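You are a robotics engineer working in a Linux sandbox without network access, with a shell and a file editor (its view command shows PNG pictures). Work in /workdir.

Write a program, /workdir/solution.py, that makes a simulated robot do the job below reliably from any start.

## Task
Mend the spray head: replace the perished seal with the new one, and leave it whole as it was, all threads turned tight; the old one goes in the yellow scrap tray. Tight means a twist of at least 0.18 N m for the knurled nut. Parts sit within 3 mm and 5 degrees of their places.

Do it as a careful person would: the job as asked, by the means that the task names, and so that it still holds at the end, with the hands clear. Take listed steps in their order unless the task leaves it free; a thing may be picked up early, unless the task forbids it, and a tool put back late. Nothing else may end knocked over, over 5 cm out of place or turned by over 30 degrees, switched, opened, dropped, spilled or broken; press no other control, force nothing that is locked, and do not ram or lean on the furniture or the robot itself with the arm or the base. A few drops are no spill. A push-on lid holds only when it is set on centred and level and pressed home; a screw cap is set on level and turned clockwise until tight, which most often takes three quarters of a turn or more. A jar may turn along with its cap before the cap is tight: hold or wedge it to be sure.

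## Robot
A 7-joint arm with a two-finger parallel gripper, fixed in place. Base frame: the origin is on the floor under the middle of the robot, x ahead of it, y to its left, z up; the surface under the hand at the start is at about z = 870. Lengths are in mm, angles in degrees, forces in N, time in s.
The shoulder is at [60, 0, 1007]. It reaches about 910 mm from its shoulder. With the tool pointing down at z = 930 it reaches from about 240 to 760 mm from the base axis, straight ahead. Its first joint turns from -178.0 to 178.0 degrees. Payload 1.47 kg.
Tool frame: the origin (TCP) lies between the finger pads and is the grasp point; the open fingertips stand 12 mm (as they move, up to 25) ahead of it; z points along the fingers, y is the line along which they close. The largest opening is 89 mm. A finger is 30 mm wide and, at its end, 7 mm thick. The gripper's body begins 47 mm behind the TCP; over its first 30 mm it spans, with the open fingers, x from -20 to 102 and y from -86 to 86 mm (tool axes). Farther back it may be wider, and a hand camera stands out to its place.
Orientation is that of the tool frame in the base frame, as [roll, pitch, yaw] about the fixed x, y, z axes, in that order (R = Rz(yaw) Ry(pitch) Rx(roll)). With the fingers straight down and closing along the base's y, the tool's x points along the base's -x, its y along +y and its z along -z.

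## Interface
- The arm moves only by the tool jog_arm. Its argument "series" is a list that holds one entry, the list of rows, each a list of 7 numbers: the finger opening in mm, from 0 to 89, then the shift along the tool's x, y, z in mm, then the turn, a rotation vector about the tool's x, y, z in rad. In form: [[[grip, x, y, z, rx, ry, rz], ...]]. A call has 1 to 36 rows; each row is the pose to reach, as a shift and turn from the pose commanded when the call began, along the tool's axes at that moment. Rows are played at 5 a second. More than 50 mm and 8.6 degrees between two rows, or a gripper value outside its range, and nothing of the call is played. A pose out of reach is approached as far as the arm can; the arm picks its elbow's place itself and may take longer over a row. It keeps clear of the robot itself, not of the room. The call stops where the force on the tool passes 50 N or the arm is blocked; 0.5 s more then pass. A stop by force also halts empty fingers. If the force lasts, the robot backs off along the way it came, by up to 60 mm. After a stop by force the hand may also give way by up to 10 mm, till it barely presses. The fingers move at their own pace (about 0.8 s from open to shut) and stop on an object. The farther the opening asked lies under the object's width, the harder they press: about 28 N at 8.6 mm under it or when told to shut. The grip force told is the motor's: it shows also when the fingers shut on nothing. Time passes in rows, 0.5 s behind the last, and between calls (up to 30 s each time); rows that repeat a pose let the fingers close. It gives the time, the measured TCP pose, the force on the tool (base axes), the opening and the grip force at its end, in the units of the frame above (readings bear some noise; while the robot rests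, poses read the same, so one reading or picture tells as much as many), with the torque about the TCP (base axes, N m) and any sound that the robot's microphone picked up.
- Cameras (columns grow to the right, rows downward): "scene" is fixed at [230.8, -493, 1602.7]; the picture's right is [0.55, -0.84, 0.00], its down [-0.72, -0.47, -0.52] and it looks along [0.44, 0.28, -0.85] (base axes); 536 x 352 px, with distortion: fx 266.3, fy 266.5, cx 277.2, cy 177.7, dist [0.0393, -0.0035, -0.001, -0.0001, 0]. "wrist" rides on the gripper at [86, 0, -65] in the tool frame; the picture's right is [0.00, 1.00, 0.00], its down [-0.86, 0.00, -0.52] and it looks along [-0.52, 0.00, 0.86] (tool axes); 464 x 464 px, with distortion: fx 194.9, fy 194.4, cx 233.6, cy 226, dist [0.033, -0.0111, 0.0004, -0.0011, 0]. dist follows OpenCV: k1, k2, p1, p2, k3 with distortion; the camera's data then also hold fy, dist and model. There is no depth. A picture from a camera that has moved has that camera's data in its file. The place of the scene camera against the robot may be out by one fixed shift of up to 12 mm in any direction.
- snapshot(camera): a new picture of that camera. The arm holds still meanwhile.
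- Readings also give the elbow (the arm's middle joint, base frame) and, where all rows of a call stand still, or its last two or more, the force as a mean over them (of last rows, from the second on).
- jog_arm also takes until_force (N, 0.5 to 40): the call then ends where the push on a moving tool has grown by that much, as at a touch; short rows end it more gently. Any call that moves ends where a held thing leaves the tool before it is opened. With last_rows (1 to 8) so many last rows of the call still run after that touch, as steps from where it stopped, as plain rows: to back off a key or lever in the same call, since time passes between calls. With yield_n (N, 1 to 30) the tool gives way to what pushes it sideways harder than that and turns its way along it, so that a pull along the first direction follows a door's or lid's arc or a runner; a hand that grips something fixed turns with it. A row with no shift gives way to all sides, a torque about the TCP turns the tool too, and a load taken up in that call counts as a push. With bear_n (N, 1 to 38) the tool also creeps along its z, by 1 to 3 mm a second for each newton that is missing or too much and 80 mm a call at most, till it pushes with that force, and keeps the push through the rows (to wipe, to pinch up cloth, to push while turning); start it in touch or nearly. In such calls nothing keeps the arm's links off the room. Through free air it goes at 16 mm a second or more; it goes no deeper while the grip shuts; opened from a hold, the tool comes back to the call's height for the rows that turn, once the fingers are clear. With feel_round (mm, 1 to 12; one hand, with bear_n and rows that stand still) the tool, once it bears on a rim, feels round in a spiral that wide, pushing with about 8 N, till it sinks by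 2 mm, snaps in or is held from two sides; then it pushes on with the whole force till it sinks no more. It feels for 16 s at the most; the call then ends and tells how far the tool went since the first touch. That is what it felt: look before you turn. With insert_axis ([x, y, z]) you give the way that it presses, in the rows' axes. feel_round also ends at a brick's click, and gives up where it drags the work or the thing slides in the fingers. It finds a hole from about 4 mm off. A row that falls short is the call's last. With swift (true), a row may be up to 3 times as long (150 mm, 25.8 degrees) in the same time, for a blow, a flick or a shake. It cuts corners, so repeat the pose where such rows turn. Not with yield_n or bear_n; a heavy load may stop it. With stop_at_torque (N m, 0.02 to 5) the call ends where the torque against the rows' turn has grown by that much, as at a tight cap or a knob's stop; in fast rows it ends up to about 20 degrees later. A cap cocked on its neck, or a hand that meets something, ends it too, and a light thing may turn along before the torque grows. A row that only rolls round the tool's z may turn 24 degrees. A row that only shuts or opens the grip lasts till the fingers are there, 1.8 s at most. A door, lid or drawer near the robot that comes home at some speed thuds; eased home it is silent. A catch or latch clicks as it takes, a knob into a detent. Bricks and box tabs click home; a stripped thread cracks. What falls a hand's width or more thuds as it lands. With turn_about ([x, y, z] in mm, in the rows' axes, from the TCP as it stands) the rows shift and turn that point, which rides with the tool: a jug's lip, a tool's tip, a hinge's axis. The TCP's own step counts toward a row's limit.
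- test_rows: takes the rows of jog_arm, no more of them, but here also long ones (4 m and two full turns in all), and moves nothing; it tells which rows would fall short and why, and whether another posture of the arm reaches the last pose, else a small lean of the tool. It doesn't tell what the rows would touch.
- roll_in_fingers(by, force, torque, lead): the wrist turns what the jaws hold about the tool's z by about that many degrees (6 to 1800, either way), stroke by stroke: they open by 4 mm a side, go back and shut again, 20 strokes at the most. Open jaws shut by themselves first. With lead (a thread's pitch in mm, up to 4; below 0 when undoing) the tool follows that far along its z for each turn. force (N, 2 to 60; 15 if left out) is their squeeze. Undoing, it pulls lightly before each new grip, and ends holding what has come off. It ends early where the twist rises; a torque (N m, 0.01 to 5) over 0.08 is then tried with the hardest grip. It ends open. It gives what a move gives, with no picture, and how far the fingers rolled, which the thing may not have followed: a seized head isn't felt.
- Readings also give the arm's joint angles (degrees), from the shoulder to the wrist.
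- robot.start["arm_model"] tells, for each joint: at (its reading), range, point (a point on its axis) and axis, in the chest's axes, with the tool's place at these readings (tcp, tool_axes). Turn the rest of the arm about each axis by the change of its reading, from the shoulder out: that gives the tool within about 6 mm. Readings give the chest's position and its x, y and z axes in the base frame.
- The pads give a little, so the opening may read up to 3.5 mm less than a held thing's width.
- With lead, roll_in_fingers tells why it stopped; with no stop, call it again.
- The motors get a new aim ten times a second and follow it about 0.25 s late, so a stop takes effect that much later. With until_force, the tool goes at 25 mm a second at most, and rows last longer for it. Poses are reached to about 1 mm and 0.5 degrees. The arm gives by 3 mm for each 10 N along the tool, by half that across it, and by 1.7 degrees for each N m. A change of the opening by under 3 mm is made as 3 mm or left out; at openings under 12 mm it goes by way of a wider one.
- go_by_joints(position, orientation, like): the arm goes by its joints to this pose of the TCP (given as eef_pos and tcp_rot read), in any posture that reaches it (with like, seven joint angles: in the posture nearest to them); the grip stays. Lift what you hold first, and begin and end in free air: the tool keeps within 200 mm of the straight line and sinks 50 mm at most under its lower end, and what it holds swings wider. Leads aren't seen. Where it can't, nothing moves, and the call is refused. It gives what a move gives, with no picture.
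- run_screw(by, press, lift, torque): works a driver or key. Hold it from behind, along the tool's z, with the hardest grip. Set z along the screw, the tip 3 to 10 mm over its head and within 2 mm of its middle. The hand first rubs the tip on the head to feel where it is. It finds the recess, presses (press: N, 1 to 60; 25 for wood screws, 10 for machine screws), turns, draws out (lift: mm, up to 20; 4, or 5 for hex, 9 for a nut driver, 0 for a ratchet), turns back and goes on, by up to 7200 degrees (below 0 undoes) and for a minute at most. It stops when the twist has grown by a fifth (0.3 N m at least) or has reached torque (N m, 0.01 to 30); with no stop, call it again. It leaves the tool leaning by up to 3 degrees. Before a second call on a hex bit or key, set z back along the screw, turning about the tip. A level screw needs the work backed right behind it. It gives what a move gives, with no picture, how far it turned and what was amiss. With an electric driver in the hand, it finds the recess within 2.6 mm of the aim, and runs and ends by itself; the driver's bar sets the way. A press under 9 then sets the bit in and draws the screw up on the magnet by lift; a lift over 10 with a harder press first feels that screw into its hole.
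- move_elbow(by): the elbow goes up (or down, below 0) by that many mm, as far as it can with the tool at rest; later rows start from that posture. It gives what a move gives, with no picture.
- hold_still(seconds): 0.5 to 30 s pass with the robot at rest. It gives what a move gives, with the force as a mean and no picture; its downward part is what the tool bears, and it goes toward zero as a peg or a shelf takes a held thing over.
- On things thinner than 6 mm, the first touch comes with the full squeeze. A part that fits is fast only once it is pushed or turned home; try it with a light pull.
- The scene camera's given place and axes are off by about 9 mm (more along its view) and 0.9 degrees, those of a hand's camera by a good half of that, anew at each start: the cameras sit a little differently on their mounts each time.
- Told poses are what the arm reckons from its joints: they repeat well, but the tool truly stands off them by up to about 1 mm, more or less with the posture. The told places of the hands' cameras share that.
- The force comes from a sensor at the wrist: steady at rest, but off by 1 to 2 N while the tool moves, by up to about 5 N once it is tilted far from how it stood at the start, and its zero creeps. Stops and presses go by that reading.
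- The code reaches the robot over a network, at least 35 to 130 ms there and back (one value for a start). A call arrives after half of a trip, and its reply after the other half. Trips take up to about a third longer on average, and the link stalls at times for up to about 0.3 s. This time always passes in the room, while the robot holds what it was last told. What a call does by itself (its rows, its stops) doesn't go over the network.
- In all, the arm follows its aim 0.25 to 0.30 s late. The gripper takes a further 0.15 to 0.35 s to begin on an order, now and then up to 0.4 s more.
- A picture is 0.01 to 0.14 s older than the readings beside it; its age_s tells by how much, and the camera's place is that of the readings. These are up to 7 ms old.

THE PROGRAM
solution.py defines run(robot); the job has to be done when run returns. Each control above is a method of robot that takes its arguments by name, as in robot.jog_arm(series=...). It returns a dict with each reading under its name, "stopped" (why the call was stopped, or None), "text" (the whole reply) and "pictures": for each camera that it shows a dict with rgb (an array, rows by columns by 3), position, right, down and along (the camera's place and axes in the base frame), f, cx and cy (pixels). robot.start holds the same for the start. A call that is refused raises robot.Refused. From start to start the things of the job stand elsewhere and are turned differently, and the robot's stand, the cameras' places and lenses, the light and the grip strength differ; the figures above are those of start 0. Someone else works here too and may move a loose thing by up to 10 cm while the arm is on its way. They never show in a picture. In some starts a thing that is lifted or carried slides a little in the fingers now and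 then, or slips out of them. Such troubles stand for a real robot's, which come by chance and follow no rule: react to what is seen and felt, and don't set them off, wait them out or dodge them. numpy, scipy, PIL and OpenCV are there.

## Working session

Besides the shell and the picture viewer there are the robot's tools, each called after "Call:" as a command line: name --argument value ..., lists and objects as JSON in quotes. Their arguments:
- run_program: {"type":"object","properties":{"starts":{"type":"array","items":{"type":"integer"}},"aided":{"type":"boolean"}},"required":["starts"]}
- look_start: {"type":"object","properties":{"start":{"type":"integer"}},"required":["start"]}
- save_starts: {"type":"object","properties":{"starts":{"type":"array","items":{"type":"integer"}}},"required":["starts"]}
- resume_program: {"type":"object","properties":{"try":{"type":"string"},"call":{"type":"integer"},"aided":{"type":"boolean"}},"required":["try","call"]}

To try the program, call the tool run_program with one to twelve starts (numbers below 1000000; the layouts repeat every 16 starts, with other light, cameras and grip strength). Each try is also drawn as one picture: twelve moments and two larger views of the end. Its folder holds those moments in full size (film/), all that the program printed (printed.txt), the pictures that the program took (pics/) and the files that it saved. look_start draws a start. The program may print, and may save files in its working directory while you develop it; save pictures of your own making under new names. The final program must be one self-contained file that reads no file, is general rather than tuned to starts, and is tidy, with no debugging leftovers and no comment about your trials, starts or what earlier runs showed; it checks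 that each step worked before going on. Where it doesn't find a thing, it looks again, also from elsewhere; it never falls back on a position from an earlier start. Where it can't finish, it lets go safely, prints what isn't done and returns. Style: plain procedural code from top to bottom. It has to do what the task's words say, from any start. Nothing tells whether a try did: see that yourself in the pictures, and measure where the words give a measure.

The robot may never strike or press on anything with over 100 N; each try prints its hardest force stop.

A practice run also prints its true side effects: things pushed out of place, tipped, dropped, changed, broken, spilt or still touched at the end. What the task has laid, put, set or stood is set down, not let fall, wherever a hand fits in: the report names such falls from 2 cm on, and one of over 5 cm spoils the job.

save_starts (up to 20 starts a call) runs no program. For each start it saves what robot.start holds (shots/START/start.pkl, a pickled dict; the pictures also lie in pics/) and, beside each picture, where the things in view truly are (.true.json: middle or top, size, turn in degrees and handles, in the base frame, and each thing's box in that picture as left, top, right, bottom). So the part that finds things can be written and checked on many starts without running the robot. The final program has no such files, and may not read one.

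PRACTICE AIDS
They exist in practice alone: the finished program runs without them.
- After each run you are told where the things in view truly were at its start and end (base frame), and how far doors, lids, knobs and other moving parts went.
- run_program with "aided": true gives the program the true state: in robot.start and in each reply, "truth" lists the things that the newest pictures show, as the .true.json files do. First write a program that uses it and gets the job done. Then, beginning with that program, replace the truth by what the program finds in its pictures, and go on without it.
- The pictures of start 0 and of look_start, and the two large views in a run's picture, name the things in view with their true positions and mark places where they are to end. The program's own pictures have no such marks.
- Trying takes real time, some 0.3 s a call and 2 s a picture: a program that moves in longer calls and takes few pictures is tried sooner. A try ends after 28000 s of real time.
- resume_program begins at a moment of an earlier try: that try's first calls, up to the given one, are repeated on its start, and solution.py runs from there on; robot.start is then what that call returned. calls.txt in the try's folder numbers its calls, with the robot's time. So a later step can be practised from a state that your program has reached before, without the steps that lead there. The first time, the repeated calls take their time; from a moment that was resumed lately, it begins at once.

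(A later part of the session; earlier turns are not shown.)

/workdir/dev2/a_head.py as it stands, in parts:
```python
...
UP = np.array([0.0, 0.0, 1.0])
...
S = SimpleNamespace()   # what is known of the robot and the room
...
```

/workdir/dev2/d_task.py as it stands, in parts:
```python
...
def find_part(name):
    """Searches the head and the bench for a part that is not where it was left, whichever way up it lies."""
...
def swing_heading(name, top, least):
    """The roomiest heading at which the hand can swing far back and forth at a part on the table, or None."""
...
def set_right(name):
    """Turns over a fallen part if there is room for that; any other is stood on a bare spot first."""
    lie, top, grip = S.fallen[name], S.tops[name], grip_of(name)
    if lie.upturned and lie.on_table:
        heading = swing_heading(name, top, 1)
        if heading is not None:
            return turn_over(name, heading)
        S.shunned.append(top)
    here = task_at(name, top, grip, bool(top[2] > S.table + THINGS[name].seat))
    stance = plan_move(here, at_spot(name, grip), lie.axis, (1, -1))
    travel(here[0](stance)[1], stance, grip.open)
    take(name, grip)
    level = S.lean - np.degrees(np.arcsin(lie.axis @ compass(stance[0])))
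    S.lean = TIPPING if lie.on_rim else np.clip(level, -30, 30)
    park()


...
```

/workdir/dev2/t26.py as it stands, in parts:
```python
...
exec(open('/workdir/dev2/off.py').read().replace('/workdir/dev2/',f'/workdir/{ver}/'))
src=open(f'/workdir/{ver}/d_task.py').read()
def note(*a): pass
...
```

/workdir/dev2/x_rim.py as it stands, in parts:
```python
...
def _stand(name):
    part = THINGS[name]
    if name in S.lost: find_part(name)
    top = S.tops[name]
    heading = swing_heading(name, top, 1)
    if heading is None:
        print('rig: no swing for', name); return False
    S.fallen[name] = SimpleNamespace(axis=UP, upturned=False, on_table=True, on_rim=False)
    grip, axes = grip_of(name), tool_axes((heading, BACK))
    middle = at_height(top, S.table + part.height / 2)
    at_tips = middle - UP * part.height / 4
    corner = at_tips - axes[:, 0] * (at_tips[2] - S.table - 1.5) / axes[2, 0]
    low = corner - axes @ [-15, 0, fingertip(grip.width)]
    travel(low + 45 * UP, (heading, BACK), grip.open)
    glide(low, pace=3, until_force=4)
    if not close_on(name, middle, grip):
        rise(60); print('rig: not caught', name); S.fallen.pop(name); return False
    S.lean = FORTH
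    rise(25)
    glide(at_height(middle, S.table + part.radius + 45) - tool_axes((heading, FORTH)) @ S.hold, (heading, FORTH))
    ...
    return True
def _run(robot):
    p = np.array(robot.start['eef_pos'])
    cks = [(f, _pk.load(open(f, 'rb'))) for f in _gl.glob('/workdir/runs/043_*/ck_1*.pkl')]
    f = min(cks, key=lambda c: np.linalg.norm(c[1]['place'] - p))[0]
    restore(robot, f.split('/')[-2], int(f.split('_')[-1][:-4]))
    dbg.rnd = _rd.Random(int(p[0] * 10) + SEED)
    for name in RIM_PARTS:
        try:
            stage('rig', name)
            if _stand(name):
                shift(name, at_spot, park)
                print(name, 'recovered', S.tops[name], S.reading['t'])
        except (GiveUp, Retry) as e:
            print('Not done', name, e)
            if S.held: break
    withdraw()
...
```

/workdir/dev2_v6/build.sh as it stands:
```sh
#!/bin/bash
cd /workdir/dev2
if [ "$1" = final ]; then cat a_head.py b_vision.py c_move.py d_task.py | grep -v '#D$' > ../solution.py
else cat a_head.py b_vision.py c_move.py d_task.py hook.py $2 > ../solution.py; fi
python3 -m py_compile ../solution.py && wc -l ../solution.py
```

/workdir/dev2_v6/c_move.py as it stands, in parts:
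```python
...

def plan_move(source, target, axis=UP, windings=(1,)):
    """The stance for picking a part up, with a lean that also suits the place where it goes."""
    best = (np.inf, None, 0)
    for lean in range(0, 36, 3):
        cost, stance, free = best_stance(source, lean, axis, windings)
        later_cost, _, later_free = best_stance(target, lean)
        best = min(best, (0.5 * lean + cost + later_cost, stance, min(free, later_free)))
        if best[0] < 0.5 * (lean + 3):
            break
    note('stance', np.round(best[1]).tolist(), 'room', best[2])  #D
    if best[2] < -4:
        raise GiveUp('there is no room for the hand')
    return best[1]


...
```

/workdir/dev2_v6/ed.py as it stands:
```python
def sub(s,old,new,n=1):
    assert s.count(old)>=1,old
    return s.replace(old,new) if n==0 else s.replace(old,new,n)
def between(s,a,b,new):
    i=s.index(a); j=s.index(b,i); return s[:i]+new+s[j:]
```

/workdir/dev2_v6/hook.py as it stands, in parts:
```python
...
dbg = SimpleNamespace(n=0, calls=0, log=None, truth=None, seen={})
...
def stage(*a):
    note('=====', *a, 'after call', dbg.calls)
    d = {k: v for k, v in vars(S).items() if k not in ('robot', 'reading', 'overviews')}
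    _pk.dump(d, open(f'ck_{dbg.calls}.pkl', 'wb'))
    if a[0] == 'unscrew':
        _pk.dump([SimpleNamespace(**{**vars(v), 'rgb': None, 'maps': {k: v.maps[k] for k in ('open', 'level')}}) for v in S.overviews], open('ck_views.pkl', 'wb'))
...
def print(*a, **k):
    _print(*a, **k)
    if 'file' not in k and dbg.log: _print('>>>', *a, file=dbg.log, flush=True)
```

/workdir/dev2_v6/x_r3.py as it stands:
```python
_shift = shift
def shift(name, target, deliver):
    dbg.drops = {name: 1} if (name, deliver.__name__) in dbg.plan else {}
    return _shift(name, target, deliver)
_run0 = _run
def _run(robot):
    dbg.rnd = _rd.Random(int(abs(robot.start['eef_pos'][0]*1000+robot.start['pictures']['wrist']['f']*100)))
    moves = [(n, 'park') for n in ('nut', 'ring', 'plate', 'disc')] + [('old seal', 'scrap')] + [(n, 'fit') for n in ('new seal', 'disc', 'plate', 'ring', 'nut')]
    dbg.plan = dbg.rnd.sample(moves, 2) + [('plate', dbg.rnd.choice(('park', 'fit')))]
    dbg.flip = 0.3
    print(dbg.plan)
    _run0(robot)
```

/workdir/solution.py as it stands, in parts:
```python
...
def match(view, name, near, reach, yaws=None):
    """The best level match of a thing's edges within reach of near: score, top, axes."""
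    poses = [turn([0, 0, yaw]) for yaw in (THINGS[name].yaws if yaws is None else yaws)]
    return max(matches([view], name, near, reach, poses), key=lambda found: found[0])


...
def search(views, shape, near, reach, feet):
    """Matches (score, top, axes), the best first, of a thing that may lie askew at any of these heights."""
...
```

```bash
sleep 100; cd /workdir/dev2; wc -l /tmp/old.txt /tmp/new.txt; python3 - <<'E'
o=dict(l.strip().split(' : ') for l in open('/tmp/old.txt') if ' : ' in l); n=dict(l.strip().split(' : ') for l in open('/tmp/new.txt') if ' : ' in l)
same=0
for k in o:
    if k in n and o[k]!=n[k]: print(k,'|',o[k],'|',n[k])
    elif k in n: same+=1
print(same)
E
```

```text
  145 /tmp/old.txt
  102 /tmp/new.txt
  247 total
likely s/030_start306 16 plate tilt 0 | rank 0 of 2 | rank 0 of 4
likely s/030_start308 14 ring tilt 58 | rank 0 of 1 | rank 0 of 3
likely s/030_start308 17 ring tilt 58 | rank 0 of 3 | rank 0 of 5
likely s/030_start311 32 ring tilt 0 | rank 0 of 2 | rank 0 of 3
likely s/031_start209 24 plate tilt 0 | rank 0 of 2 | rank 0 of 3
likely s/031_start210 16 plate tilt 0 | rank 0 of 1 | rank 0 of 2
likely s/031_start210 35 plate tilt 168 | rank 0 of 2 | rank 0 of 3
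likely s/031_start210 41 plate tilt 180 | rank 0 of 1 | rank 0 of 3
likely s/031_start213 14 nut tilt 180 | rank 0 of 5 | rank 0 of 7
likely s/031_start213 17 nut tilt 180 | rank 0 of 5 | rank 0 of 7
likely s/031_start213 20 nut tilt 0 | rank 0 of 5 | rank 0 of 7
likely s/031_start213 26 plate tilt 11 | rank 0 of 1 | rank 0 of 2
likely s/031_start213 29 plate tilt 0 | rank 0 of 2 | rank 0 of 3
likely s/031_start213 47 ring tilt 0 | rank 0 of 2 | rank 0 of 4
inspect s/031_start215 21 disc tilt 123 | true -0.06 upturned disc err 1.9 tilt 44 | true -0.05 upturned disc err 3.0 tilt 45
inspect s/031_start215 29 disc tilt 123 | false -0.46 upturned disc err 62.8 tilt 2 | false -0.41 upturned disc err 62.6 tilt 2
likely s/031_start217 14 ring tilt 0 | rank 0 of 2 | rank 0 of 4
likely s/031_start217 42 plate tilt 0 | rank 0 of 2 | rank 0 of 3
likely s/031_start220 12 nut tilt 180 | rank 0 of 5 | rank 0 of 7
likely s/031_start220 15 nut tilt 0 | rank 0 of 4 | rank 0 of 6
likely s/031_start220 21 plate tilt 180 | rank 0 of 1 | rank 0 of 3
likely s/031_start220 24 plate tilt 0 | rank 0 of 1 | rank 0 of 3
likely s/031_start220 28 disc tilt 180 | rank 0 of 4 | rank 0 of 3
likely s/031_start222 17 ring tilt 148 | rank - of 0 | rank - of 1
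likely s/031_start222 18 ring tilt 148 | rank - of 0 | rank - of 2
likely s/031_start222 19 ring tilt 148 | rank 0 of 2 | rank 0 of 4
likely s/031_start222 29 plate tilt 0 | rank 0 of 3 | rank 0 of 4
likely s/031_start222 32 plate tilt 0 | rank 0 of 1 | rank 0 of 2
likely s/031_start222 47 plate tilt 23 | rank - of 1 | rank - of 2
likely s/031_start222 50 plate tilt 23 | rank 1 of 2 | rank 2 of 3
likely s/031_start222 55 plate tilt 0 | rank 0 of 1 | rank 0 of 2
likely s/031_start222 69 nut tilt 0 | rank 0 of 4 | rank 0 of 6
likely s/032_start104 16 plate tilt 0 | rank 0 of 3 | rank 0 of 5
likely s/032_start104 40 plate tilt 180 | rank 0 of 2 | rank 0 of 4
68
```

```bash
cd /workdir/dev2; (timeout 500 python3 t26.py dev2 '032_start(10[5-9]|111|2)' > /tmp/new2.txt 2>&1 &); timeout 500 python3 t26.py dev2 '045' > /tmp/new3.txt; sleep 120; cat /tmp/new2.txt /tmp/new3.txt > /tmp/new.txt; python3 - <<'E'
o=dict(l.strip().split(' : ') for l in open('/tmp/old.txt') if ' : ' in l); n=dict(l.strip().split(' : ') for l in open('/tmp/new.txt') if ' : ' in l)
same=0
for k in n:
    a=o.get(k,'?')
    if a.split(' of')[0]!=n[k].split(' of')[0] or '045' in k: print(k,'|',a,'|',n[k])
    else: same+=1
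print(same)
E
```

```text
likely s/032_start105 16 plate tilt 111 | rank - of 1 | rank 1 of 3
likely s/032_start105 19 plate tilt 111 | rank - of 1 | rank 0 of 3
inspect s/032_start106 29 plate tilt 180 | false -0.32 upturned plate err 202.9 tilt 7 | false -0.26 plate err 204.3 tilt 25
likely s/032_start106 30 plate tilt 180 | rank 0 of 2 | rank 3 of 4
inspect s/032_start106 32 plate tilt 180 | false -0.19 upturned plate err 3.0 tilt 6 | false -0.18 upturned plate err 3.3 tilt 6
inspect s/032_start209 18 plate tilt 0 | false -0.32 upturned plate err 908.3 tilt 7 | false -0.28 plate err 918.8 tilt 16
likely /045_start2067 1 nut tilt 90 | rank 0 of 4 | rank 0 of 6
inspect /045_start2067 3 nut tilt 90 | ? | true 0.2 nut on its rim err 3.0 tilt 89
likely /045_start2067 4 nut tilt 45 | ? | rank 0 of 6
inspect /045_start2067 6 nut tilt 45 | ? | true 0.15 upturned nut err 6.0 tilt 42
likely /045_start2067 7 nut tilt 0 | ? | rank 0 of 6
inspect /045_start2067 9 nut tilt 0 | ? | true 0.34 nut err 1.6 tilt 1
likely /045_start2067 10 plate tilt 90 | ? | rank 0 of 2
inspect /045_start2067 12 plate tilt 90 | ? | false -0.33 plate err 194.2 tilt 27
likely /045_start2067 13 plate tilt 90 | ? | rank - of 2
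inspect /045_start2067 15 plate tilt 90 | ? | false -0.46 upturned plate err 93.3 tilt 9
inspect /045_start2067 17 plate tilt 90 | ? | false -0.24 plate err 213.9 tilt 30
likely /045_start2067 18 plate tilt 90 | ? | rank - of 2
inspect /045_start2067 21 plate tilt 90 | ? | false -0.3 plate err 240.4 tilt 24
likely /045_start2067 32 disc tilt None | ? | rank - of 1
inspect /045_start2067 34 disc tilt None | ? | false -0.22 disc err 1135.9 tilt 6
likely /045_start2067 35 disc tilt None | ? | rank - of 1
inspect /045_start2067 37 disc tilt None | ? | false -0.35 disc err 1119.7 tilt 12
44
```

```bash
cd /workdir/dev2; python3 - <<'E'
from ed import *
s=open('c_move.py').read()
s=sub(s,'''def plan_move(source, target, axis=UP, windings=(1,)):
    """The stance for picking a part up, with a lean that also suits the place where it goes."""
    best = (np.inf, None, 0)
    for lean in range(0, 36, 3):
''','''def plan_move(source, target, axis=UP, windings=(1,), liked=0):
    """The stance for picking a part up, with a lean near the liked one that also suits the place where it goes."""
    best = (np.inf, None, 0)
    for off, lean in sorted((abs(lean - liked), lean) for lean in range(0, 36, 3)):
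''')
s=sub(s,'''min(best, (0.5 * lean + cost''','''min(best, (0.5 * off + cost''')
s=sub(s,'''        if best[0] < 0.5 * (lean + 3):''','''        if best[0] < 0.5 * (off + 3):''')
open('c_move.py','w').write(s)
s=open('d_task.py').read()
s=sub(s,'''lie.axis, (1, -1))''','''lie.axis, (1, -1), 21 * lie.on_rim)''')
open('d_task.py','w').write(s)
s=open('x_rim.py').read()
s=sub(s,'''    if heading is None:
        print('rig: no swing for', name); return False
''','''    if heading is None:
        S.fallen[name] = SimpleNamespace(axis=UP, upturned=True, on_table=False, on_rim=False); S.shunned.append(top)
        set_right(name); find_part(name); S.shunned.clear(); top = S.tops[name]
        heading = swing_heading(name, top, 1)
    if heading is None:
        print('rig: no swing for', name); return False
''')
s=s[:s.index('def _run(robot):')]+'''_shift = shift
def shift(name, target, deliver):
    if deliver is fit and name in dbg.plan:
        stage('rig', name)
        try:
            _stand(name)
        except (Retry, GiveUp) as e:
            print('rig:', e); S.lost.add(name)
    return _shift(name, target, deliver)
_run0 = _run
def _run(robot):
    dbg.rnd = _rd.Random(int(abs(robot.start['eef_pos'][0]*1000+robot.start['pictures']['wrist']['f']*100)))
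    dbg.plan = ['ring', dbg.rnd.choice(('nut', 'plate'))]
    print(dbg.plan)
    _run0(robot)
'''
open('x_rim2.py','w').write(s)
E
./build.sh dev x_rim2.py
```

```text
1663 ../solution.py
```

Call:
run_program --starts '[209,210,211,213,220,222]' --aided true

```text
start 209: the program ran to its end; ended at 729 s after 397 calls; force stops 0; side effects: none; picture: runs/046_start209/film.png
truly, at the start (base frame, mm): spray head middle [614.0, -161.0, 926.0], turned -145.0 degrees; new seal middle [567.0, -267.0, 891.0], turned -135.0 degrees; spray plate middle [614.0, -161.0, 950.0], turned -145.0 degrees; guard ring middle [614.0, -161.0, 955.0], turned -145.0 degrees; knurled nut middle [614.0, -161.0, 968.0], turned -145.0 degrees; yellow scrap tray top [488.0, -297.0, 882.0], turned -135.0 degrees; steel parts dish middle [318.0, -318.0, 891.0], turned -135.0 degrees; scrap tray middle [488.0, -297.0, 887.0], turned -135.0 degrees; peeler table foot drawer middle [566.0, -523.0, 1200.0], slid to 0.0 (shut 0.0, open 135.0); urn plug fuse drawer middle [566.0, -523.0, 1115.0], slid to 0.0 (shut 0.0, open 135.0); sink table foot drawer middle [566.0, -523.0, 1285.0], slid to 0.0 (shut 0.0, open 135.0); laundry table foot drawer middle [566.0, -523.0, 1030.0], slid to 0.0 (shut 0.0, open 135.0); peeler tap washer drawer middle [438.0, -651.0, 1200.0], slid to 0.0 (shut 0.0, open 135.0); urn tap aerator drawer middle [438.0, -651.0, 1115.0], slid to 0.0 (shut 0.0, open 135.0); sink control knob drawer middle [438.0, -651.0, 1285.0], slid to -0.0 (shut 0.0, open 135.0); laundry lamp starter drawer middle [438.0, -651.0, 1030.0], slid to 0.0 (shut 0.0, open 135.0)
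truly, at the end (base frame, mm): spray head middle [613.0, -161.0, 926.0], turned -145.0 degrees; spray plate middle [613.0, -161.0, 950.0], turned -88.0 degrees; guard ring middle [613.0, -162.0, 955.0], turned -130.0 degrees; knurled nut middle [613.0, -161.0, 968.0], turned -92.0 degrees; perished seal middle [486.0, -299.0, 886.0], turned 143.0 degrees; yellow scrap tray top [488.0, -297.0, 882.0], turned -135.0 degrees; repair board middle [604.0, -180.0, 882.0], turned -135.0 degrees; scrap tray middle [488.0, -297.0, 887.0], turned -135.0 degrees; laundry plug fuse drawer middle [820.0, -269.0, 1030.0], slid to -0.0 (shut 0.0, open 135.0); urn lid knob drawer middle [820.0, -269.0, 1115.0], slid to 0.0 (shut 0.0, open 135.0); laundry control knob drawer middle [693.0, -396.0, 1030.0], slid to 0.0 (shut 0.0, open 135.0); urn control knob drawer middle [693.0, -396.0, 1115.0], slid to -0.0 (shut 0.0, open 135.0); steel parts dish middle [318.0, -318.0, 891.0], turned -135.0 degrees; peeler control knob drawer middle [820.0, -269.0, 1200.0], slid to 0.0 (shut 0.0, open 135.0); peeler hose tail drawer middle [693.0, -396.0, 1200.0], slid to 0.0 (shut 0.0, open 135.0); sink sealing ring drawer middle [820.0, -269.0, 1285.0], slid to -0.0 (shut 0.0, open 135.0)
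truly, parts that move: peeler table foot drawer slides from 0 (shut) to 135 (open) mm: 0 at the start, 0 to 0 on the way, 0 at the end; urn plug fuse drawer slides from 0 (shut) to 135 (open) mm: 0 at the start, 0 to 0 on the way, 0 at the end; sink table foot drawer slides from 0 (shut) to 135 (open) mm: 0 at the start, 0 to 0 on the way, 0 at the end; laundry table foot drawer slides from 0 (shut) to 135 (open) mm: 0 at the start, 0 to 0 on the way, 0 at the end; peeler tap washer drawer slides from 0 (shut) to 135 (open) mm: 0 at the start, 0 to 0 on the way, 0 at the end; urn tap aerator drawer slides from 0 (shut) to 135 (open) mm: 0 at the start, 0 to 0 on the way, 0 at the end; sink control knob drawer slides from 0 (shut) to 135 (open) mm: -0 at the start, -0 to -0 on the way, -0 at the end; laundry lamp starter drawer slides from 0 (shut) to 135 (open) mm: 0 at the start, 0 to 0 on the way, 0 at the end
['ring', 'plate']
the plate does not go on; trying again
The spray head is mended.
t 728.7 real 1899 cpu 63

start 210: the program ran to its end; ended at 953 s after 510 calls; force stops 0; side effects: none; picture: runs/046_start210/film.png
truly, at the start (base frame, mm): spray head middle [563.0, 16.0, 926.0], turned -91.0 degrees; new seal middle [590.0, -88.0, 891.0], turned -90.0 degrees; spray plate middle [563.0, 16.0, 950.0], turned -91.0 degrees; guard ring middle [563.0, 16.0, 955.0], turned -91.0 degrees; knurled nut middle [563.0, 16.0, 968.0], turned -91.0 degrees; yellow scrap tray top [555.0, -165.0, 882.0], turned -90.0 degrees; repair board middle [555.0, 0.0, 882.0], turned -90.0 degrees; scrap tray middle [555.0, -165.0, 887.0], turned -90.0 degrees; peeler hose tail drawer middle [770.0, -90.0, 1200.0], slid to 0.0 (shut 0.0, open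 135.0); urn control knob drawer middle [770.0, -90.0, 1115.0], slid to -0.0 (shut 0.0, open 135.0); steel parts dish middle [450.0, -300.0, 891.0], turned -90.0 degrees; sink hose tail drawer middle [770.0, -90.0, 1285.0], slid to 0.0 (shut 0.0, open 135.0); peeler control knob drawer middle [770.0, 90.0, 1200.0], slid to 0.0 (shut 0.0, open 135.0); urn lid knob drawer middle [770.0, 90.0, 1115.0], slid to 0.0 (shut 0.0, open 135.0); laundry control knob drawer middle [770.0, -90.0, 1030.0], slid to 0.0 (shut 0.0, open 135.0); sink sealing ring drawer middle [770.0, 90.0, 1285.0], slid to -0.0 (shut 0.0, open 135.0)
truly, at the end (base frame, mm): spray head middle [562.0, 13.0, 926.0], turned -91.0 degrees; spray plate middle [561.0, 14.0, 950.0], turned -99.0 degrees; guard ring middle [561.0, 13.0, 955.0], turned -85.0 degrees; knurled nut middle [562.0, 13.0, 968.0], turned -39.0 degrees; perished seal middle [554.0, -166.0, 886.0], turned -34.0 degrees; yellow scrap tray top [555.0, -167.0, 882.0], turned -90.0 degrees; repair board middle [555.0, -2.0, 882.0], turned -90.0 degrees; scrap tray middle [555.0, -167.0, 887.0], turned -90.0 degrees; laundry plug fuse drawer middle [770.0, 90.0, 1030.0], slid to -0.0 (shut 0.0, open 135.0); urn lid knob drawer middle [770.0, 90.0, 1115.0], slid to 0.0 (shut 0.0, open 135.0); laundry control knob drawer middle [770.0, -90.0, 1030.0], slid to 0.0 (shut 0.0, open 135.0); urn control knob drawer middle [770.0, -90.0, 1115.0], slid to -0.0 (shut 0.0, open 135.0); peeler control knob drawer middle [770.0, 90.0, 1200.0], slid to 0.0 (shut 0.0, open 135.0); steel parts dish middle [450.0, -300.0, 891.0], turned -90.0 degrees; peeler hose tail drawer middle [770.0, -90.0, 1200.0], slid to 0.0 (shut 0.0, open 135.0); sink sealing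 ring drawer middle [770.0, 90.0, 1285.0], slid to -0.0 (shut 0.0, open 135.0)
truly, parts that move: peeler hose tail drawer slides from 0 (shut) to 135 (open) mm: 0 at the start, 0 to 0 on the way, 0 at the end; urn control knob drawer slides from 0 (shut) to 135 (open) mm: -0 at the start, -0 to -0 on the way, -0 at the end; sink hose tail drawer slides from 0 (shut) to 135 (open) mm: 0 at the start, 0 to 0 on the way, 0 at the end; peeler control knob drawer slides from 0 (shut) to 135 (open) mm: 0 at the start, 0 to 0 on the way, 0 at the end; urn lid knob drawer slides from 0 (shut) to 135 (open) mm: 0 at the start, 0 to 0 on the way, 0 at the end; laundry control knob drawer slides from 0 (shut) to 135 (open) mm: 0 at the start, 0 to 0 on the way, 0 at the end; sink sealing ring drawer slides from 0 (shut) to 135 (open) mm: -0 at the start, -0 to -0 on the way, -0 at the end; laundry plug fuse drawer slides from 0 (shut) to 135 (open) mm: -0 at the start, -0 to -0 on the way, -0 at the end
['ring', 'plate']
the arm fell short; trying again
the nut is not seen where it was; trying again
The spray head is mended.
t 952.8 real 2479 cpu 201

start 211: the program ran to its end; ended at 670 s after 382 calls; force stops 0; side effects: none; picture: runs/046_start211/film.png
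truly, at the start (base frame, mm): spray head middle [510.0, -359.0, 926.0], turned -141.0 degrees; new seal middle [426.0, -479.0, 891.0], turned -135.0 degrees; spray plate middle [510.0, -359.0, 950.0], turned -141.0 degrees; guard ring middle [510.0, -359.0, 955.0], turned -141.0 degrees; knurled nut middle [510.0, -359.0, 968.0], turned -141.0 degrees; yellow scrap tray top [346.0, -509.0, 882.0], turned -135.0 degrees; spray head leaflet middle [749.0, -62.0, 1003.0], turned -126.0 degrees
truly, at the end (base frame, mm): spray head middle [508.0, -361.0, 926.0], turned -141.0 degrees; spray plate middle [508.0, -362.0, 950.0], turned -152.0 degrees; guard ring middle [508.0, -361.0, 955.0], turned -126.0 degrees; knurled nut middle [508.0, -361.0, 968.0], turned -96.0 degrees; perished seal middle [344.0, -510.0, 886.0], turned 171.0 degrees; yellow scrap tray top [345.0, -510.0, 882.0], turned -135.0 degrees; repair board middle [462.0, -393.0, 882.0], turned -135.0 degrees; scrap tray middle [345.0, -510.0, 887.0], turned -135.0 degrees; laundry plug fuse drawer middle [679.0, -481.0, 1030.0], slid to -0.0 (shut 0.0, open 135.0); urn lid knob drawer middle [679.0, -481.0, 1115.0], slid to 0.0 (shut 0.0, open 135.0); peeler control knob drawer middle [679.0, -481.0, 1200.0], slid to 0.0 (shut 0.0, open 135.0); laundry control knob drawer middle [552.0, -608.0, 1030.0], slid to 0.0 (shut 0.0, open 135.0); urn control knob drawer middle [552.0, -608.0, 1115.0], slid to -0.0 (shut 0.0, open 135.0); peeler hose tail drawer middle [552.0, -608.0, 1200.0], slid to 0.0 (shut 0.0, open 135.0); laundry sealing ring drawer middle [806.0, -354.0, 1030.0], slid to 0.0 (shut 0.0, open 135.0); urn sealing ring drawer middle [806.0, -354.0, 1115.0], slid to 0.0 (shut 0.0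, open 135.0)
truly, parts that move: laundry plug fuse drawer slides from 0 (shut) to 135 (open) mm: -0 at the start, -0 to -0 on the way, -0 at the end; urn lid knob drawer slides from 0 (shut) to 135 (open) mm: 0 at the start, 0 to 0 on the way, 0 at the end; laundry control knob drawer slides from 0 (shut) to 135 (open) mm: 0 at the start, 0 to 0 on the way, 0 at the end; urn control knob drawer slides from 0 (shut) to 135 (open) mm: -0 at the start, -0 to -0 on the way, -0 at the end; peeler control knob drawer slides from 0 (shut) to 135 (open) mm: 0 at the start, 0 to 0 on the way, 0 at the end; peeler hose tail drawer slides from 0 (shut) to 135 (open) mm: 0 at the start, 0 to 0 on the way, 0 at the end; laundry sealing ring drawer slides from 0 (shut) to 135 (open) mm: 0 at the start, 0 to 0 on the way, 0 at the end; urn sealing ring drawer slides from 0 (shut) to 135 (open) mm: 0 at the start, 0 to 0 on the way, 0 at the end
['ring', 'nut']
The spray head is mended.
t 670.4 real 1843 cpu 44

start 213: the program ran to its end; ended at 705 s after 395 calls; force stops 0; side effects: none; picture: runs/046_start213/film.png
truly, at the start (base frame, mm): spray head middle [432.0, -441.0, 926.0], turned -133.0 degrees; new seal middle [355.0, -550.0, 891.0], turned -135.0 degrees; spray plate middle [432.0, -441.0, 950.0], turned -133.0 degrees; guard ring middle [432.0, -441.0, 955.0], turned -133.0 degrees; knurled nut middle [433.0, -441.0, 968.0], turned -133.0 degrees; yellow scrap tray top [276.0, -580.0, 882.0], turned -135.0 degrees; steel parts dish middle [106.0, -601.0, 891.0], turned -135.0 degrees; scrap tray middle [276.0, -580.0, 887.0], turned -135.0 degrees
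truly, at the end (base frame, mm): spray head middle [433.0, -440.0, 926.0], turned -133.0 degrees; spray plate middle [433.0, -441.0, 950.0], turned -141.0 degrees; guard ring middle [433.0, -441.0, 955.0], turned 111.0 degrees; knurled nut middle [433.0, -440.0, 968.0], turned -157.0 degrees; perished seal middle [277.0, -577.0, 886.0], turned -74.0 degrees; yellow scrap tray top [276.0, -579.0, 882.0], turned -135.0 degrees; repair board middle [393.0, -463.0, 882.0], turned -135.0 degrees; scrap tray middle [276.0, -579.0, 887.0], turned -135.0 degrees; laundry plug fuse drawer middle [608.0, -552.0, 1030.0], slid to -0.0 (shut 0.0, open 135.0); urn lid knob drawer middle [608.0, -552.0, 1115.0], slid to 0.0 (shut 0.0, open 135.0); laundry control knob drawer middle [481.0, -679.0, 1030.0], slid to 0.0 (shut 0.0, open 135.0); urn control knob drawer middle [481.0, -679.0, 1115.0], slid to -0.0 (shut 0.0, open 135.0); peeler control knob drawer middle [608.0, -552.0, 1200.0], slid to 0.0 (shut 0.0, open 135.0); peeler hose tail drawer middle [481.0, -679.0, 1200.0], slid to 0.0 (shut 0.0, open 135.0); laundry sealing ring drawer middle [735.0, -424.0, 1030.0], slid to 0.0 (shut 0.0, open 135.0); steel parts dish middle [106.0, -601.0, 891.0], turned -135.0 degrees
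truly, parts that move: peeler control knob drawer slides from 0 (shut) to 135 (open) mm: 0 at the start, 0 to 0 on the way, 0 at the end; laundry plug fuse drawer slides from 0 (shut) to 135 (open) mm: -0 at the start, -0 to -0 on the way, -0 at the end; urn lid knob drawer slides from 0 (shut) to 135 (open) mm: 0 at the start, 0 to 0 on the way, 0 at the end; laundry control knob drawer slides from 0 (shut) to 135 (open) mm: 0 at the start, 0 to 0 on the way, 0 at the end; urn control knob drawer slides from 0 (shut) to 135 (open) mm: -0 at the start, -0 to -0 on the way, -0 at the end; peeler hose tail drawer slides from 0 (shut) to 135 (open) mm: 0 at the start, 0 to 0 on the way, 0 at the end; laundry sealing ring drawer slides from 0 (shut) to 135 (open) mm: 0 at the start, 0 to 0 on the way, 0 at the end; urn sealing ring drawer slides from 0 (shut) to 135 (open) mm: 0 at the start, 0 to 0 on the way, 0 at the end
['ring', 'nut']
The spray head is mended.
t 704.5 real 1871 cpu 51

start 220: the program ran to its end; ended at 732 s after 413 calls; force stops 0; side effects: none; picture: runs/046_start220/film.png
truly, at the start (base frame, mm): spray head middle [657.0, -130.0, 926.0], turned -136.0 degrees; new seal middle [602.0, -232.0, 891.0], turned -135.0 degrees; spray plate middle [657.0, -130.0, 950.0], turned -136.0 degrees; guard ring middle [657.0, -130.0, 955.0], turned -136.0 degrees; knurled nut middle [657.0, -130.0, 968.0], turned -136.0 degrees; yellow scrap tray top [621.0, -307.0, 879.0], turned 136.0 degrees; repair board middle [640.0, -145.0, 882.0], turned -135.0 degrees; steel parts dish middle [354.0, -283.0, 891.0], turned -135.0 degrees
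truly, at the end (base frame, mm): spray head middle [658.0, -128.0, 926.0], turned -136.0 degrees; spray plate middle [659.0, -128.0, 950.0], turned -145.0 degrees; guard ring middle [659.0, -128.0, 955.0], turned 133.0 degrees; knurled nut middle [658.0, -128.0, 968.0], turned -23.0 degrees; perished seal middle [625.0, -309.0, 882.0], turned -133.0 degrees; yellow scrap tray top [622.0, -307.0, 879.0], turned 135.0 degrees; repair board middle [640.0, -144.0, 882.0], turned -135.0 degrees; scrap tray middle [623.0, -307.0, 884.0], turned 135.0 degrees; laundry plug fuse drawer middle [856.0, -233.0, 1030.0], slid to -0.0 (shut 0.0, open 135.0); urn lid knob drawer middle [856.0, -233.0, 1115.0], slid to 0.0 (shut 0.0, open 135.0); laundry control knob drawer middle [728.0, -361.0, 1030.0], slid to 0.0 (shut 0.0, open 135.0); urn control knob drawer middle [728.0, -361.0, 1115.0], slid to -0.0 (shut 0.0, open 135.0); peeler control knob drawer middle [856.0, -233.0, 1200.0], slid to 0.0 (shut 0.0, open 135.0); steel parts dish middle [354.0, -283.0, 891.0], turned -135.0 degrees; peeler hose tail drawer middle [728.0, -361.0, 1200.0], slid to 0.0 (shut 0.0, open 135.0); sink sealing ring drawer middle [856.0, -233.0, 1285.0], slid to -0.0 (shut 0.0, open 135.0)
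truly, parts that move: peeler table foot drawer slides from 0 (shut) to 135 (open) mm: 0 at the start, 0 to 0 on the way, 0 at the end; urn plug fuse drawer slides from 0 (shut) to 135 (open) mm: 0 at the start, 0 to 0 on the way, 0 at the end; laundry plug fuse drawer slides from 0 (shut) to 135 (open) mm: -0 at the start, -0 to -0 on the way, -0 at the end; urn lid knob drawer slides from 0 (shut) to 135 (open) mm: 0 at the start, 0 to 0 on the way, 0 at the end; laundry control knob drawer slides from 0 (shut) to 135 (open) mm: 0 at the start, 0 to 0 on the way, 0 at the end; urn control knob drawer slides from 0 (shut) to 135 (open) mm: -0 at the start, -0 to -0 on the way, -0 at the end; peeler control knob drawer slides from 0 (shut) to 135 (open) mm: 0 at the start, 0 to 0 on the way, 0 at the end; peeler hose tail drawer slides from 0 (shut) to 135 (open) mm: 0 at the start, 0 to 0 on the way, 0 at the end
['ring', 'nut']
The spray head is mended.
t 731.5 real 1882 cpu 47

start 222: the program ran to its end; ended at 775 s after 433 calls; force stops 0; side effects: none; picture: runs/046_start222/film.png
truly, at the start (base frame, mm): spray head middle [644.0, -16.0, 926.0], turned -134.0 degrees; new seal middle [532.0, -161.0, 891.0], turned -135.0 degrees; spray plate middle [644.0, -16.0, 950.0], turned -134.0 degrees; guard ring middle [644.0, -16.0, 955.0], turned -134.0 degrees; knurled nut middle [644.0, -16.0, 968.0], turned -134.0 degrees; yellow scrap tray top [502.0, -66.0, 882.0], turned 128.0 degrees; plug fuse middle [506.0, -393.0, 1120.0], turned 97.0 degrees; peeler tap washer drawer middle [403.0, -545.0, 1200.0], slid to 0.0 (shut 0.0, open 135.0); peeler table foot drawer middle [530.0, -417.0, 1200.0], slid to 0.0 (shut 0.0,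 open 135.0); sink control knob drawer middle [403.0, -545.0, 1285.0], slid to -0.0 (shut 0.0, open 135.0); sink table foot drawer middle [530.0, -417.0, 1285.0], slid to 0.0 (shut 0.0, open 135.0); urn tap aerator drawer middle [403.0, -545.0, 1115.0], slid to 0.0 (shut 0.0, open 135.0); urn plug fuse drawer middle [530.0, -417.0, 1115.0], slid to 0.0 (shut 0.0, open 135.0); steel parts dish middle [283.0, -212.0, 891.0], turned -135.0 degrees; laundry lamp starter drawer middle [403.0, -545.0, 1030.0], slid to 0.0 (shut 0.0, open 135.0); laundry table foot drawer middle [530.0, -417.0, 1030.0], slid to 0.0 (shut 0.0, open 135.0)
truly, at the end (base frame, mm): spray head middle [645.0, -16.0, 926.0], turned -134.0 degrees; spray plate middle [645.0, -15.0, 950.0], turned -141.0 degrees; guard ring middle [645.0, -16.0, 955.0], turned -67.0 degrees; knurled nut middle [645.0, -16.0, 968.0], turned -115.0 degrees; perished seal middle [503.0, -67.0, 886.0], turned -133.0 degrees; yellow scrap tray top [502.0, -66.0, 882.0], turned 128.0 degrees; scrap tray middle [502.0, -66.0, 887.0], turned 128.0 degrees; repair board middle [569.0, -74.0, 882.0], turned -135.0 degrees; laundry plug fuse drawer middle [785.0, -163.0, 1030.0], slid to -0.0 (shut 0.0, open 135.0); urn lid knob drawer middle [785.0, -163.0, 1115.0], slid to 0.0 (shut 0.0, open 135.0); peeler control knob drawer middle [785.0, -163.0, 1200.0], slid to 0.0 (shut 0.0, open 135.0); spray head leaflet middle [818.0, 282.0, 1003.0], turned -140.0 degrees; laundry sealing ring drawer middle [912.0, -35.0, 1030.0], slid to 0.0 (shut 0.0, open 135.0); urn sealing ring drawer middle [912.0, -35.0, 1115.0], slid to 0.0 (shut 0.0, open 135.0); laundry control knob drawer middle [658.0, -290.0, 1030.0], slid to 0.0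 (shut 0.0, open 135.0); urn control knob drawer middle [658.0, -290.0, 1115.0], slid to -0.0 (shut 0.0, open 135.0)
truly, parts that move: peeler tap washer drawer slides from 0 (shut) to 135 (open) mm: 0 at the start, 0 to 0 on the way, 0 at the end; peeler table foot drawer slides from 0 (shut) to 135 (open) mm: 0 at the start, 0 to 0 on the way, 0 at the end; sink control knob drawer slides from 0 (shut) to 135 (open) mm: -0 at the start, -0 to -0 on the way, -0 at the end; sink table foot drawer slides from 0 (shut) to 135 (open) mm: 0 at the start, 0 to 0 on the way, 0 at the end; urn tap aerator drawer slides from 0 (shut) to 135 (open) mm: 0 at the start, 0 to 0 on the way, 0 at the end; urn plug fuse drawer slides from 0 (shut) to 135 (open) mm: 0 at the start, 0 to 0 on the way, 0 at the end; laundry lamp starter drawer slides from 0 (shut) to 135 (open) mm: 0 at the start, 0 to 0 on the way, 0 at the end; laundry table foot drawer slides from 0 (shut) to 135 (open) mm: 0 at the start, 0 to 0 on the way, 0 at the end
['ring', 'nut']
The spray head is mended.
t 774.9 real 2109 cpu 40
```

```bash
cd /workdir; for s in 209 210 211 213 220 222; do echo "--- $s"; awk '/===== rig/{p=1} p' runs/046_start$s/log.txt | python3 -c "
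import sys,re
best=None
def flush():
    global best
    if best: print('   best', best[1]); best=None
for l in sys.stdin:
    l=l.rstrip()
    if l.startswith('inspect'):
        m=re.match(r'inspect ([a-z ]+) (-?[\d.]+) .* ([\d.]+)\$',l)
        s=float(m.group(2))
        if best is None or s>best[0]: best=(s,f'{m.group(1)} {s} t{m.group(3)}')
        continue
    if l.startswith('  #') or l.startswith('travel'): continue
    if re.search('pic \d',l): flush(); continue
    m=re.match(r'\s+TRUE (knurled nut|guard ring|spray plate) \((.*)\)',l)
    if m:
        v=m.group(2).split(', ')
        if float(v[2])<930: print('   T',m.group(1).split()[1],*[x.replace('.0','') for x in v[:3]+v[4:]])
    elif l.startswith(('===== rig','>>>','tight')): flush(); print(l[:70])
" | tr '\n' ';' | sed 's/;===== /\n/g; s/   //g'; echo; done
```

```text
--- 209
===== rig plate after call 175;T plate 516 -198 903 90;best plate on its rim 0.03 t28.8;T plate 560 8 880 0;best plate 0.46 t0.23;>>> the plate does not go on; trying again;T plate 569 9 880 0
rig ring after call 254;T ring 423 -155 899 90;best ring on its rim 0.48 t49.23;T ring 452 -100 879 0;best ring 0.39 t0.61;tight -0.22 [-0.01, -0.04, 0.38];>>> The spray head is mended.;>>> t 728.7 real 1899 cpu 63;
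--- 210
===== rig plate after call 172;T plate 375 78 880 0;best plate 0.43 t0.8;T plate 522 -78 903 90;best plate on its rim -0.26 t32.1;best plate on its rim -0.22 t25.76;best plate on its rim -0.19 t38.2;best plate -0.35 t29.17;best plate on its rim -0.32 t7.14;best plate on its rim -0.04 t15.91;best plate on its rim -0.03 t15.49;best plate on its rim -0.1 t47.74;best plate on its rim -0.15 t14.55;best upturned plate 0.22 t63.31;T plate 403 116 880 0;best plate 0.42 t0.77
rig ring after call 350;T ring 434 -29 899 90;best ring on its rim 0.43 t32.32;T ring 416 -64 879 0;T nut 353 -5 878 0;best ring 0.35 t0.88;>>> the arm fell short; trying again;T ring 417 -62 879 0;>>> the nut is not seen where it was; trying again;best nut 0.34 t1.27;tight -0.2 [-0.01, 0.02, 0.33];>>> The spray head is mended.;>>> t 952.8 real 2479 cpu 201;
--- 211
===== rig ring after call 198;T ring 284 -366 899 90;best ring on its rim 0.48 t23.52;T ring 333 -291 879 0;best ring 0.45 t0.87
rig nut after call 250;T nut 385 -461 891 90;best nut on its rim 0.16 t6.29;T nut 390 -236 878 0;best nut 0.34 t1.23;tight -0.24 [0.16, 0.0, 0.3];>>> The spray head is mended.;>>> t 670.4 real 1843 cpu 44;
--- 213
===== rig ring after call 201;T ring 260 -386 879 0;best ring 0.48 t1.29;T ring 246 -409 899 90;best ring on its rim 0.49 t6.64;T ring 257 -384 879 0;best ring 0.49 t1.03
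rig nut after call 269;T nut 390 -386 892 90;best nut on its rim 0.16 t7.84;T nut 314 -329 878 0;best nut 0.34 t0.42;tight -0.22 [-0.07, 0.05, 0.34];>>> The spray head is mended.;>>> t 704.5 real 1871 cpu 51;
--- 220
===== rig ring after call 199;T ring 523 -102 879 180;best ring on its rim 0.36 t52.89;T ring 497 -74 879 180;best ring on its rim 0.34 t51.59;T ring 497 -74 879 0;best ring 0.32 t1.34
rig nut after call 276;T nut 513 -206 886 0;best nut 0.34 t0.8;T nut 554 -18 878 0;best nut 0.34 t1.59;tight -0.13 [0.03, 0.16, 0.3];>>> The spray head is mended.;>>> t 731.5 real 1882 cpu 47;
--- 222
===== rig ring after call 236;T ring 461 5 899 90;best ring on its rim 0.43 t1.12;T ring 458 66 879 0;best ring 0.31 t1.15
rig nut after call 287;T nut 579 17 892 90;best nut on its rim 0.13 t3.48;T nut 531 105 878 0;best nut 0.34 t1.68;tight -0.2 [-0.01, 0.13, 0.3];>>> The spray head is mended.;>>> t 774.9 real 2109 cpu 40;<string>:15: SyntaxWarning: invalid escape sequence '\d'
<string>:15: SyntaxWarning: invalid escape sequence '\d'
<string>:15: SyntaxWarning: invalid escape sequence '\d'
<string>:15: SyntaxWarning: invalid escape sequence '\d'
<string>:15: SyntaxWarning: invalid escape sequence '\d'
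<string>:15: SyntaxWarning: invalid escape sequence '\d'
```

```bash
cd /workdir/runs; echo 209; awk '/===== rig plate/{p=1} /===== rig ring/{p=0} p' 046_start209/log.txt | grep '^part\|^held\|^dab\|^fitted\|^head\|>>>\|TRUE spray\|TRUE swirl\|TRUE new\|^stance' | cut -c1-130 | head -50; echo 210; grep 'TRUE knurled' 046_start210/log.txt; n=$(grep -n 'arm fell short' 046_start210/log.txt | head -1 | cut -d: -f1); sed -n "$((n-7)),$((n+3))p" 046_start210/log.txt | cut -c1-250
```

```text
209
      TRUE spray plate (516.0, -198.0, 903.0, -147.0, 90)
stance [478.0, 21.0] room 6.81
      TRUE spray plate (560.0, 8.0, 880.0, -79.0, 0)
stance [495.0, 0.0] room 19.16
part plate 0.79 0.96 [ 0.97 -0.17  0.  ]
      TRUE spray plate (613.0, -161.0, 990.0, -80.0, 0)
head 0.73 0.79 [ 0.12 -1.11 32.  ] -0.02
held plate 0.71 0.96 [-1.01 -1.3  -1.29] free 0.96 [-1.01 -1.3  -1.29] [-0.12 -0.2 ]
dab plate [0. 0. 0.] [-0.41  0.21 -4.  ] [ 0.19 -0.34  0.  ]
fitted off plate 1.8
fitted off plate 1.79
fitted off plate 1.79
fitted off plate 1.79
>>> the plate does not go on; trying again
      TRUE spray plate (569.0, 9.0, 880.0, -79.0, 0)
part plate 0.73 0.96 [0.07 1.47 0.  ]
stance [495.0, 0.0] room 27.11
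part plate 0.78 0.96 [ 0.01 -0.18  0.  ]
      TRUE spray plate (613.0, -162.0, 989.0, -80.0, 0)
head 0.73 0.79 [ 0.16  0.67 32.  ] -0.1
held plate 0.71 0.96 [ 0.28 -0.35 -0.86] free 0.96 [ 0.28 -0.35 -0.86] [-0.07 -0.24]
dab plate [0. 0. 0.] [-0.26 -0.49 -4.04] [ 0.14 -0.31  0.  ]
fitted off plate 1.15
      TRUE spray plate (613.0, -161.0, 950.0, -80.0, 0)
head 0.7 0.79 [-0.05  0.36 32.  ] 0.18
part plate 0.64 0.89 [ 0.11 -0.91  0.  ]
210
      TRUE knurled nut (563.0, 16.0, 968.0, -91.0, 0)
      TRUE knurled nut (562.0, 15.0, 974.0, 32.0, 0)
      TRUE knurled nut (417.0, 19.0, 878.0, 32.0, 0)
      TRUE knurled nut (353.0, -5.0, 878.0, 30.0, 0)
      TRUE knurled nut (560.0, 13.0, 995.0, 32.0, 0)
      TRUE knurled nut (562.0, 15.0, 974.0, 32.0, 0)
  #386 714.5 4 g22  [415.1, -44.7, 939.7] e [ 0.5 -1.7 -0. ] [-0.5 -0.1 -0.5] F [0.2, -0.1, 0.7] T 0.0 g 21.7 0.0 J [-175, 20, 168, 142, -4, 58, 175]  
#387 pic 73
part ring 0.72 1.0 [ 0.6 -0.3  0. ]
  #388 717.1 8 g22 u4 [415.9, -44.8, 907.8] e [ 0.7 -1.5  0.1] [-0.5 -0.2 -0.5] F [0.1, 0.1, 0.8] T 0.0 g 21.7 0.1 J [-174, 18, 167, 145, -4, 52, 175]  
  #389 718.6 1 g9  [416.0, -44.8, 908.1] e [ 0.6 -1.1  0.4] [-0.3 -0.1  0.1] F [0.3, 0.1, 0.7] T 0.0 g 14.3 16.3 J [-174, 18, 167, 145, -4, 52, 176]  
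  #390 720.3 8 g9 u5 [416.0, -45.0, 923.4] e [0. 0. 0.] [0. 0. 0.] F [0.2, -0.2, 0.4] T 0.0 g 14.3 17.3 J [-173, 19, 167, 143, -5, 55, 176]  {'out of reach, approached as far as the arm can': 'row 5 (row 5: joint 1, 7 at its end (1 is at the shoulder
  #391 721.3 1 g9  [416.0, -44.9, 923.5] e [0. 0. 0.] [0. 0. 0.] F [0.2, -0.2, 0.4] T 0.0 g 14.0 16.2 J [-173, 19, 167, 143, -5, 55, 176]  {'out of reach, approached as far as the arm can': 'row 1'}
>>> the arm fell short; trying again
travel 1 needed 9.3 has 40.42
  #392 723.0 1 g9  [417.1, -40.4, 940.2] e [ 0.1 -0.8  0.3] [-0.7  0.2  0. ] F [0.0, -0.1, 0.3] T 0.0 g 14.0 16.6 J [-175, 20, 169, 141, -4, 59, 176]  
  #393 725.2 8 g9 u3 [416.4, -40.2, 911.1] e [-0.6 -0.6  0.2] [-0.7  0.2  0. ] F [0.4, 0.2, 0.5] T 0.0 g 14.0 16.2 J [-174, 18, 168, 144, -4, 53, 176]  
```

```bash
cd /workdir/runs; python3 - <<'E'
import glob,re,collections
d=collections.defaultdict(list)
for f in sorted(glob.glob('0[34]*/log.txt')):
    last=None
    for l in open(f):
        m=re.match(r'fitted off ([a-z ]+) (-?[\d.]+)',l)
        if m: last=(m.group(1),float(m.group(2)),f[:14])
        elif last and l.startswith(('head','>>>')): d[last[0]].append(last[1:]); last=None
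for k,v in d.items():
    v.sort(); print(k,len(v),'min',v[0][0],'median',v[len(v)//2][0],'top',[(a,b[-9:]) if a>1.4 else a for a,b in v[-8:]])
E
```

```text
new seal 50 min -0.6 median 0.1 top [0.3, 0.3, 0.39, 0.4, 0.4, 0.5, 0.7, (2.59, 'tart2038/')]
disc 48 min -0.95 median 0.14 top [0.74, 0.79, 0.83, 0.91, 0.95, 0.97, 0.99, 1.04]
plate 50 min -1.2 median 0.7 top [1.03, 1.06, 1.11, 1.15, 1.31, 1.32, (1.79, 'tart209/l'), (6.8, 'tart302/l')]
ring 48 min -0.74 median 0.14 top [0.43, 0.46, 0.5, 0.5, 0.52, 0.63, 0.94, 1.2]
nut 48 min -0.7 median -0.21 top [-0.09, 0.0, -0.0, 0.0, 0.0, 0.1, 0.1, 0.6]
```

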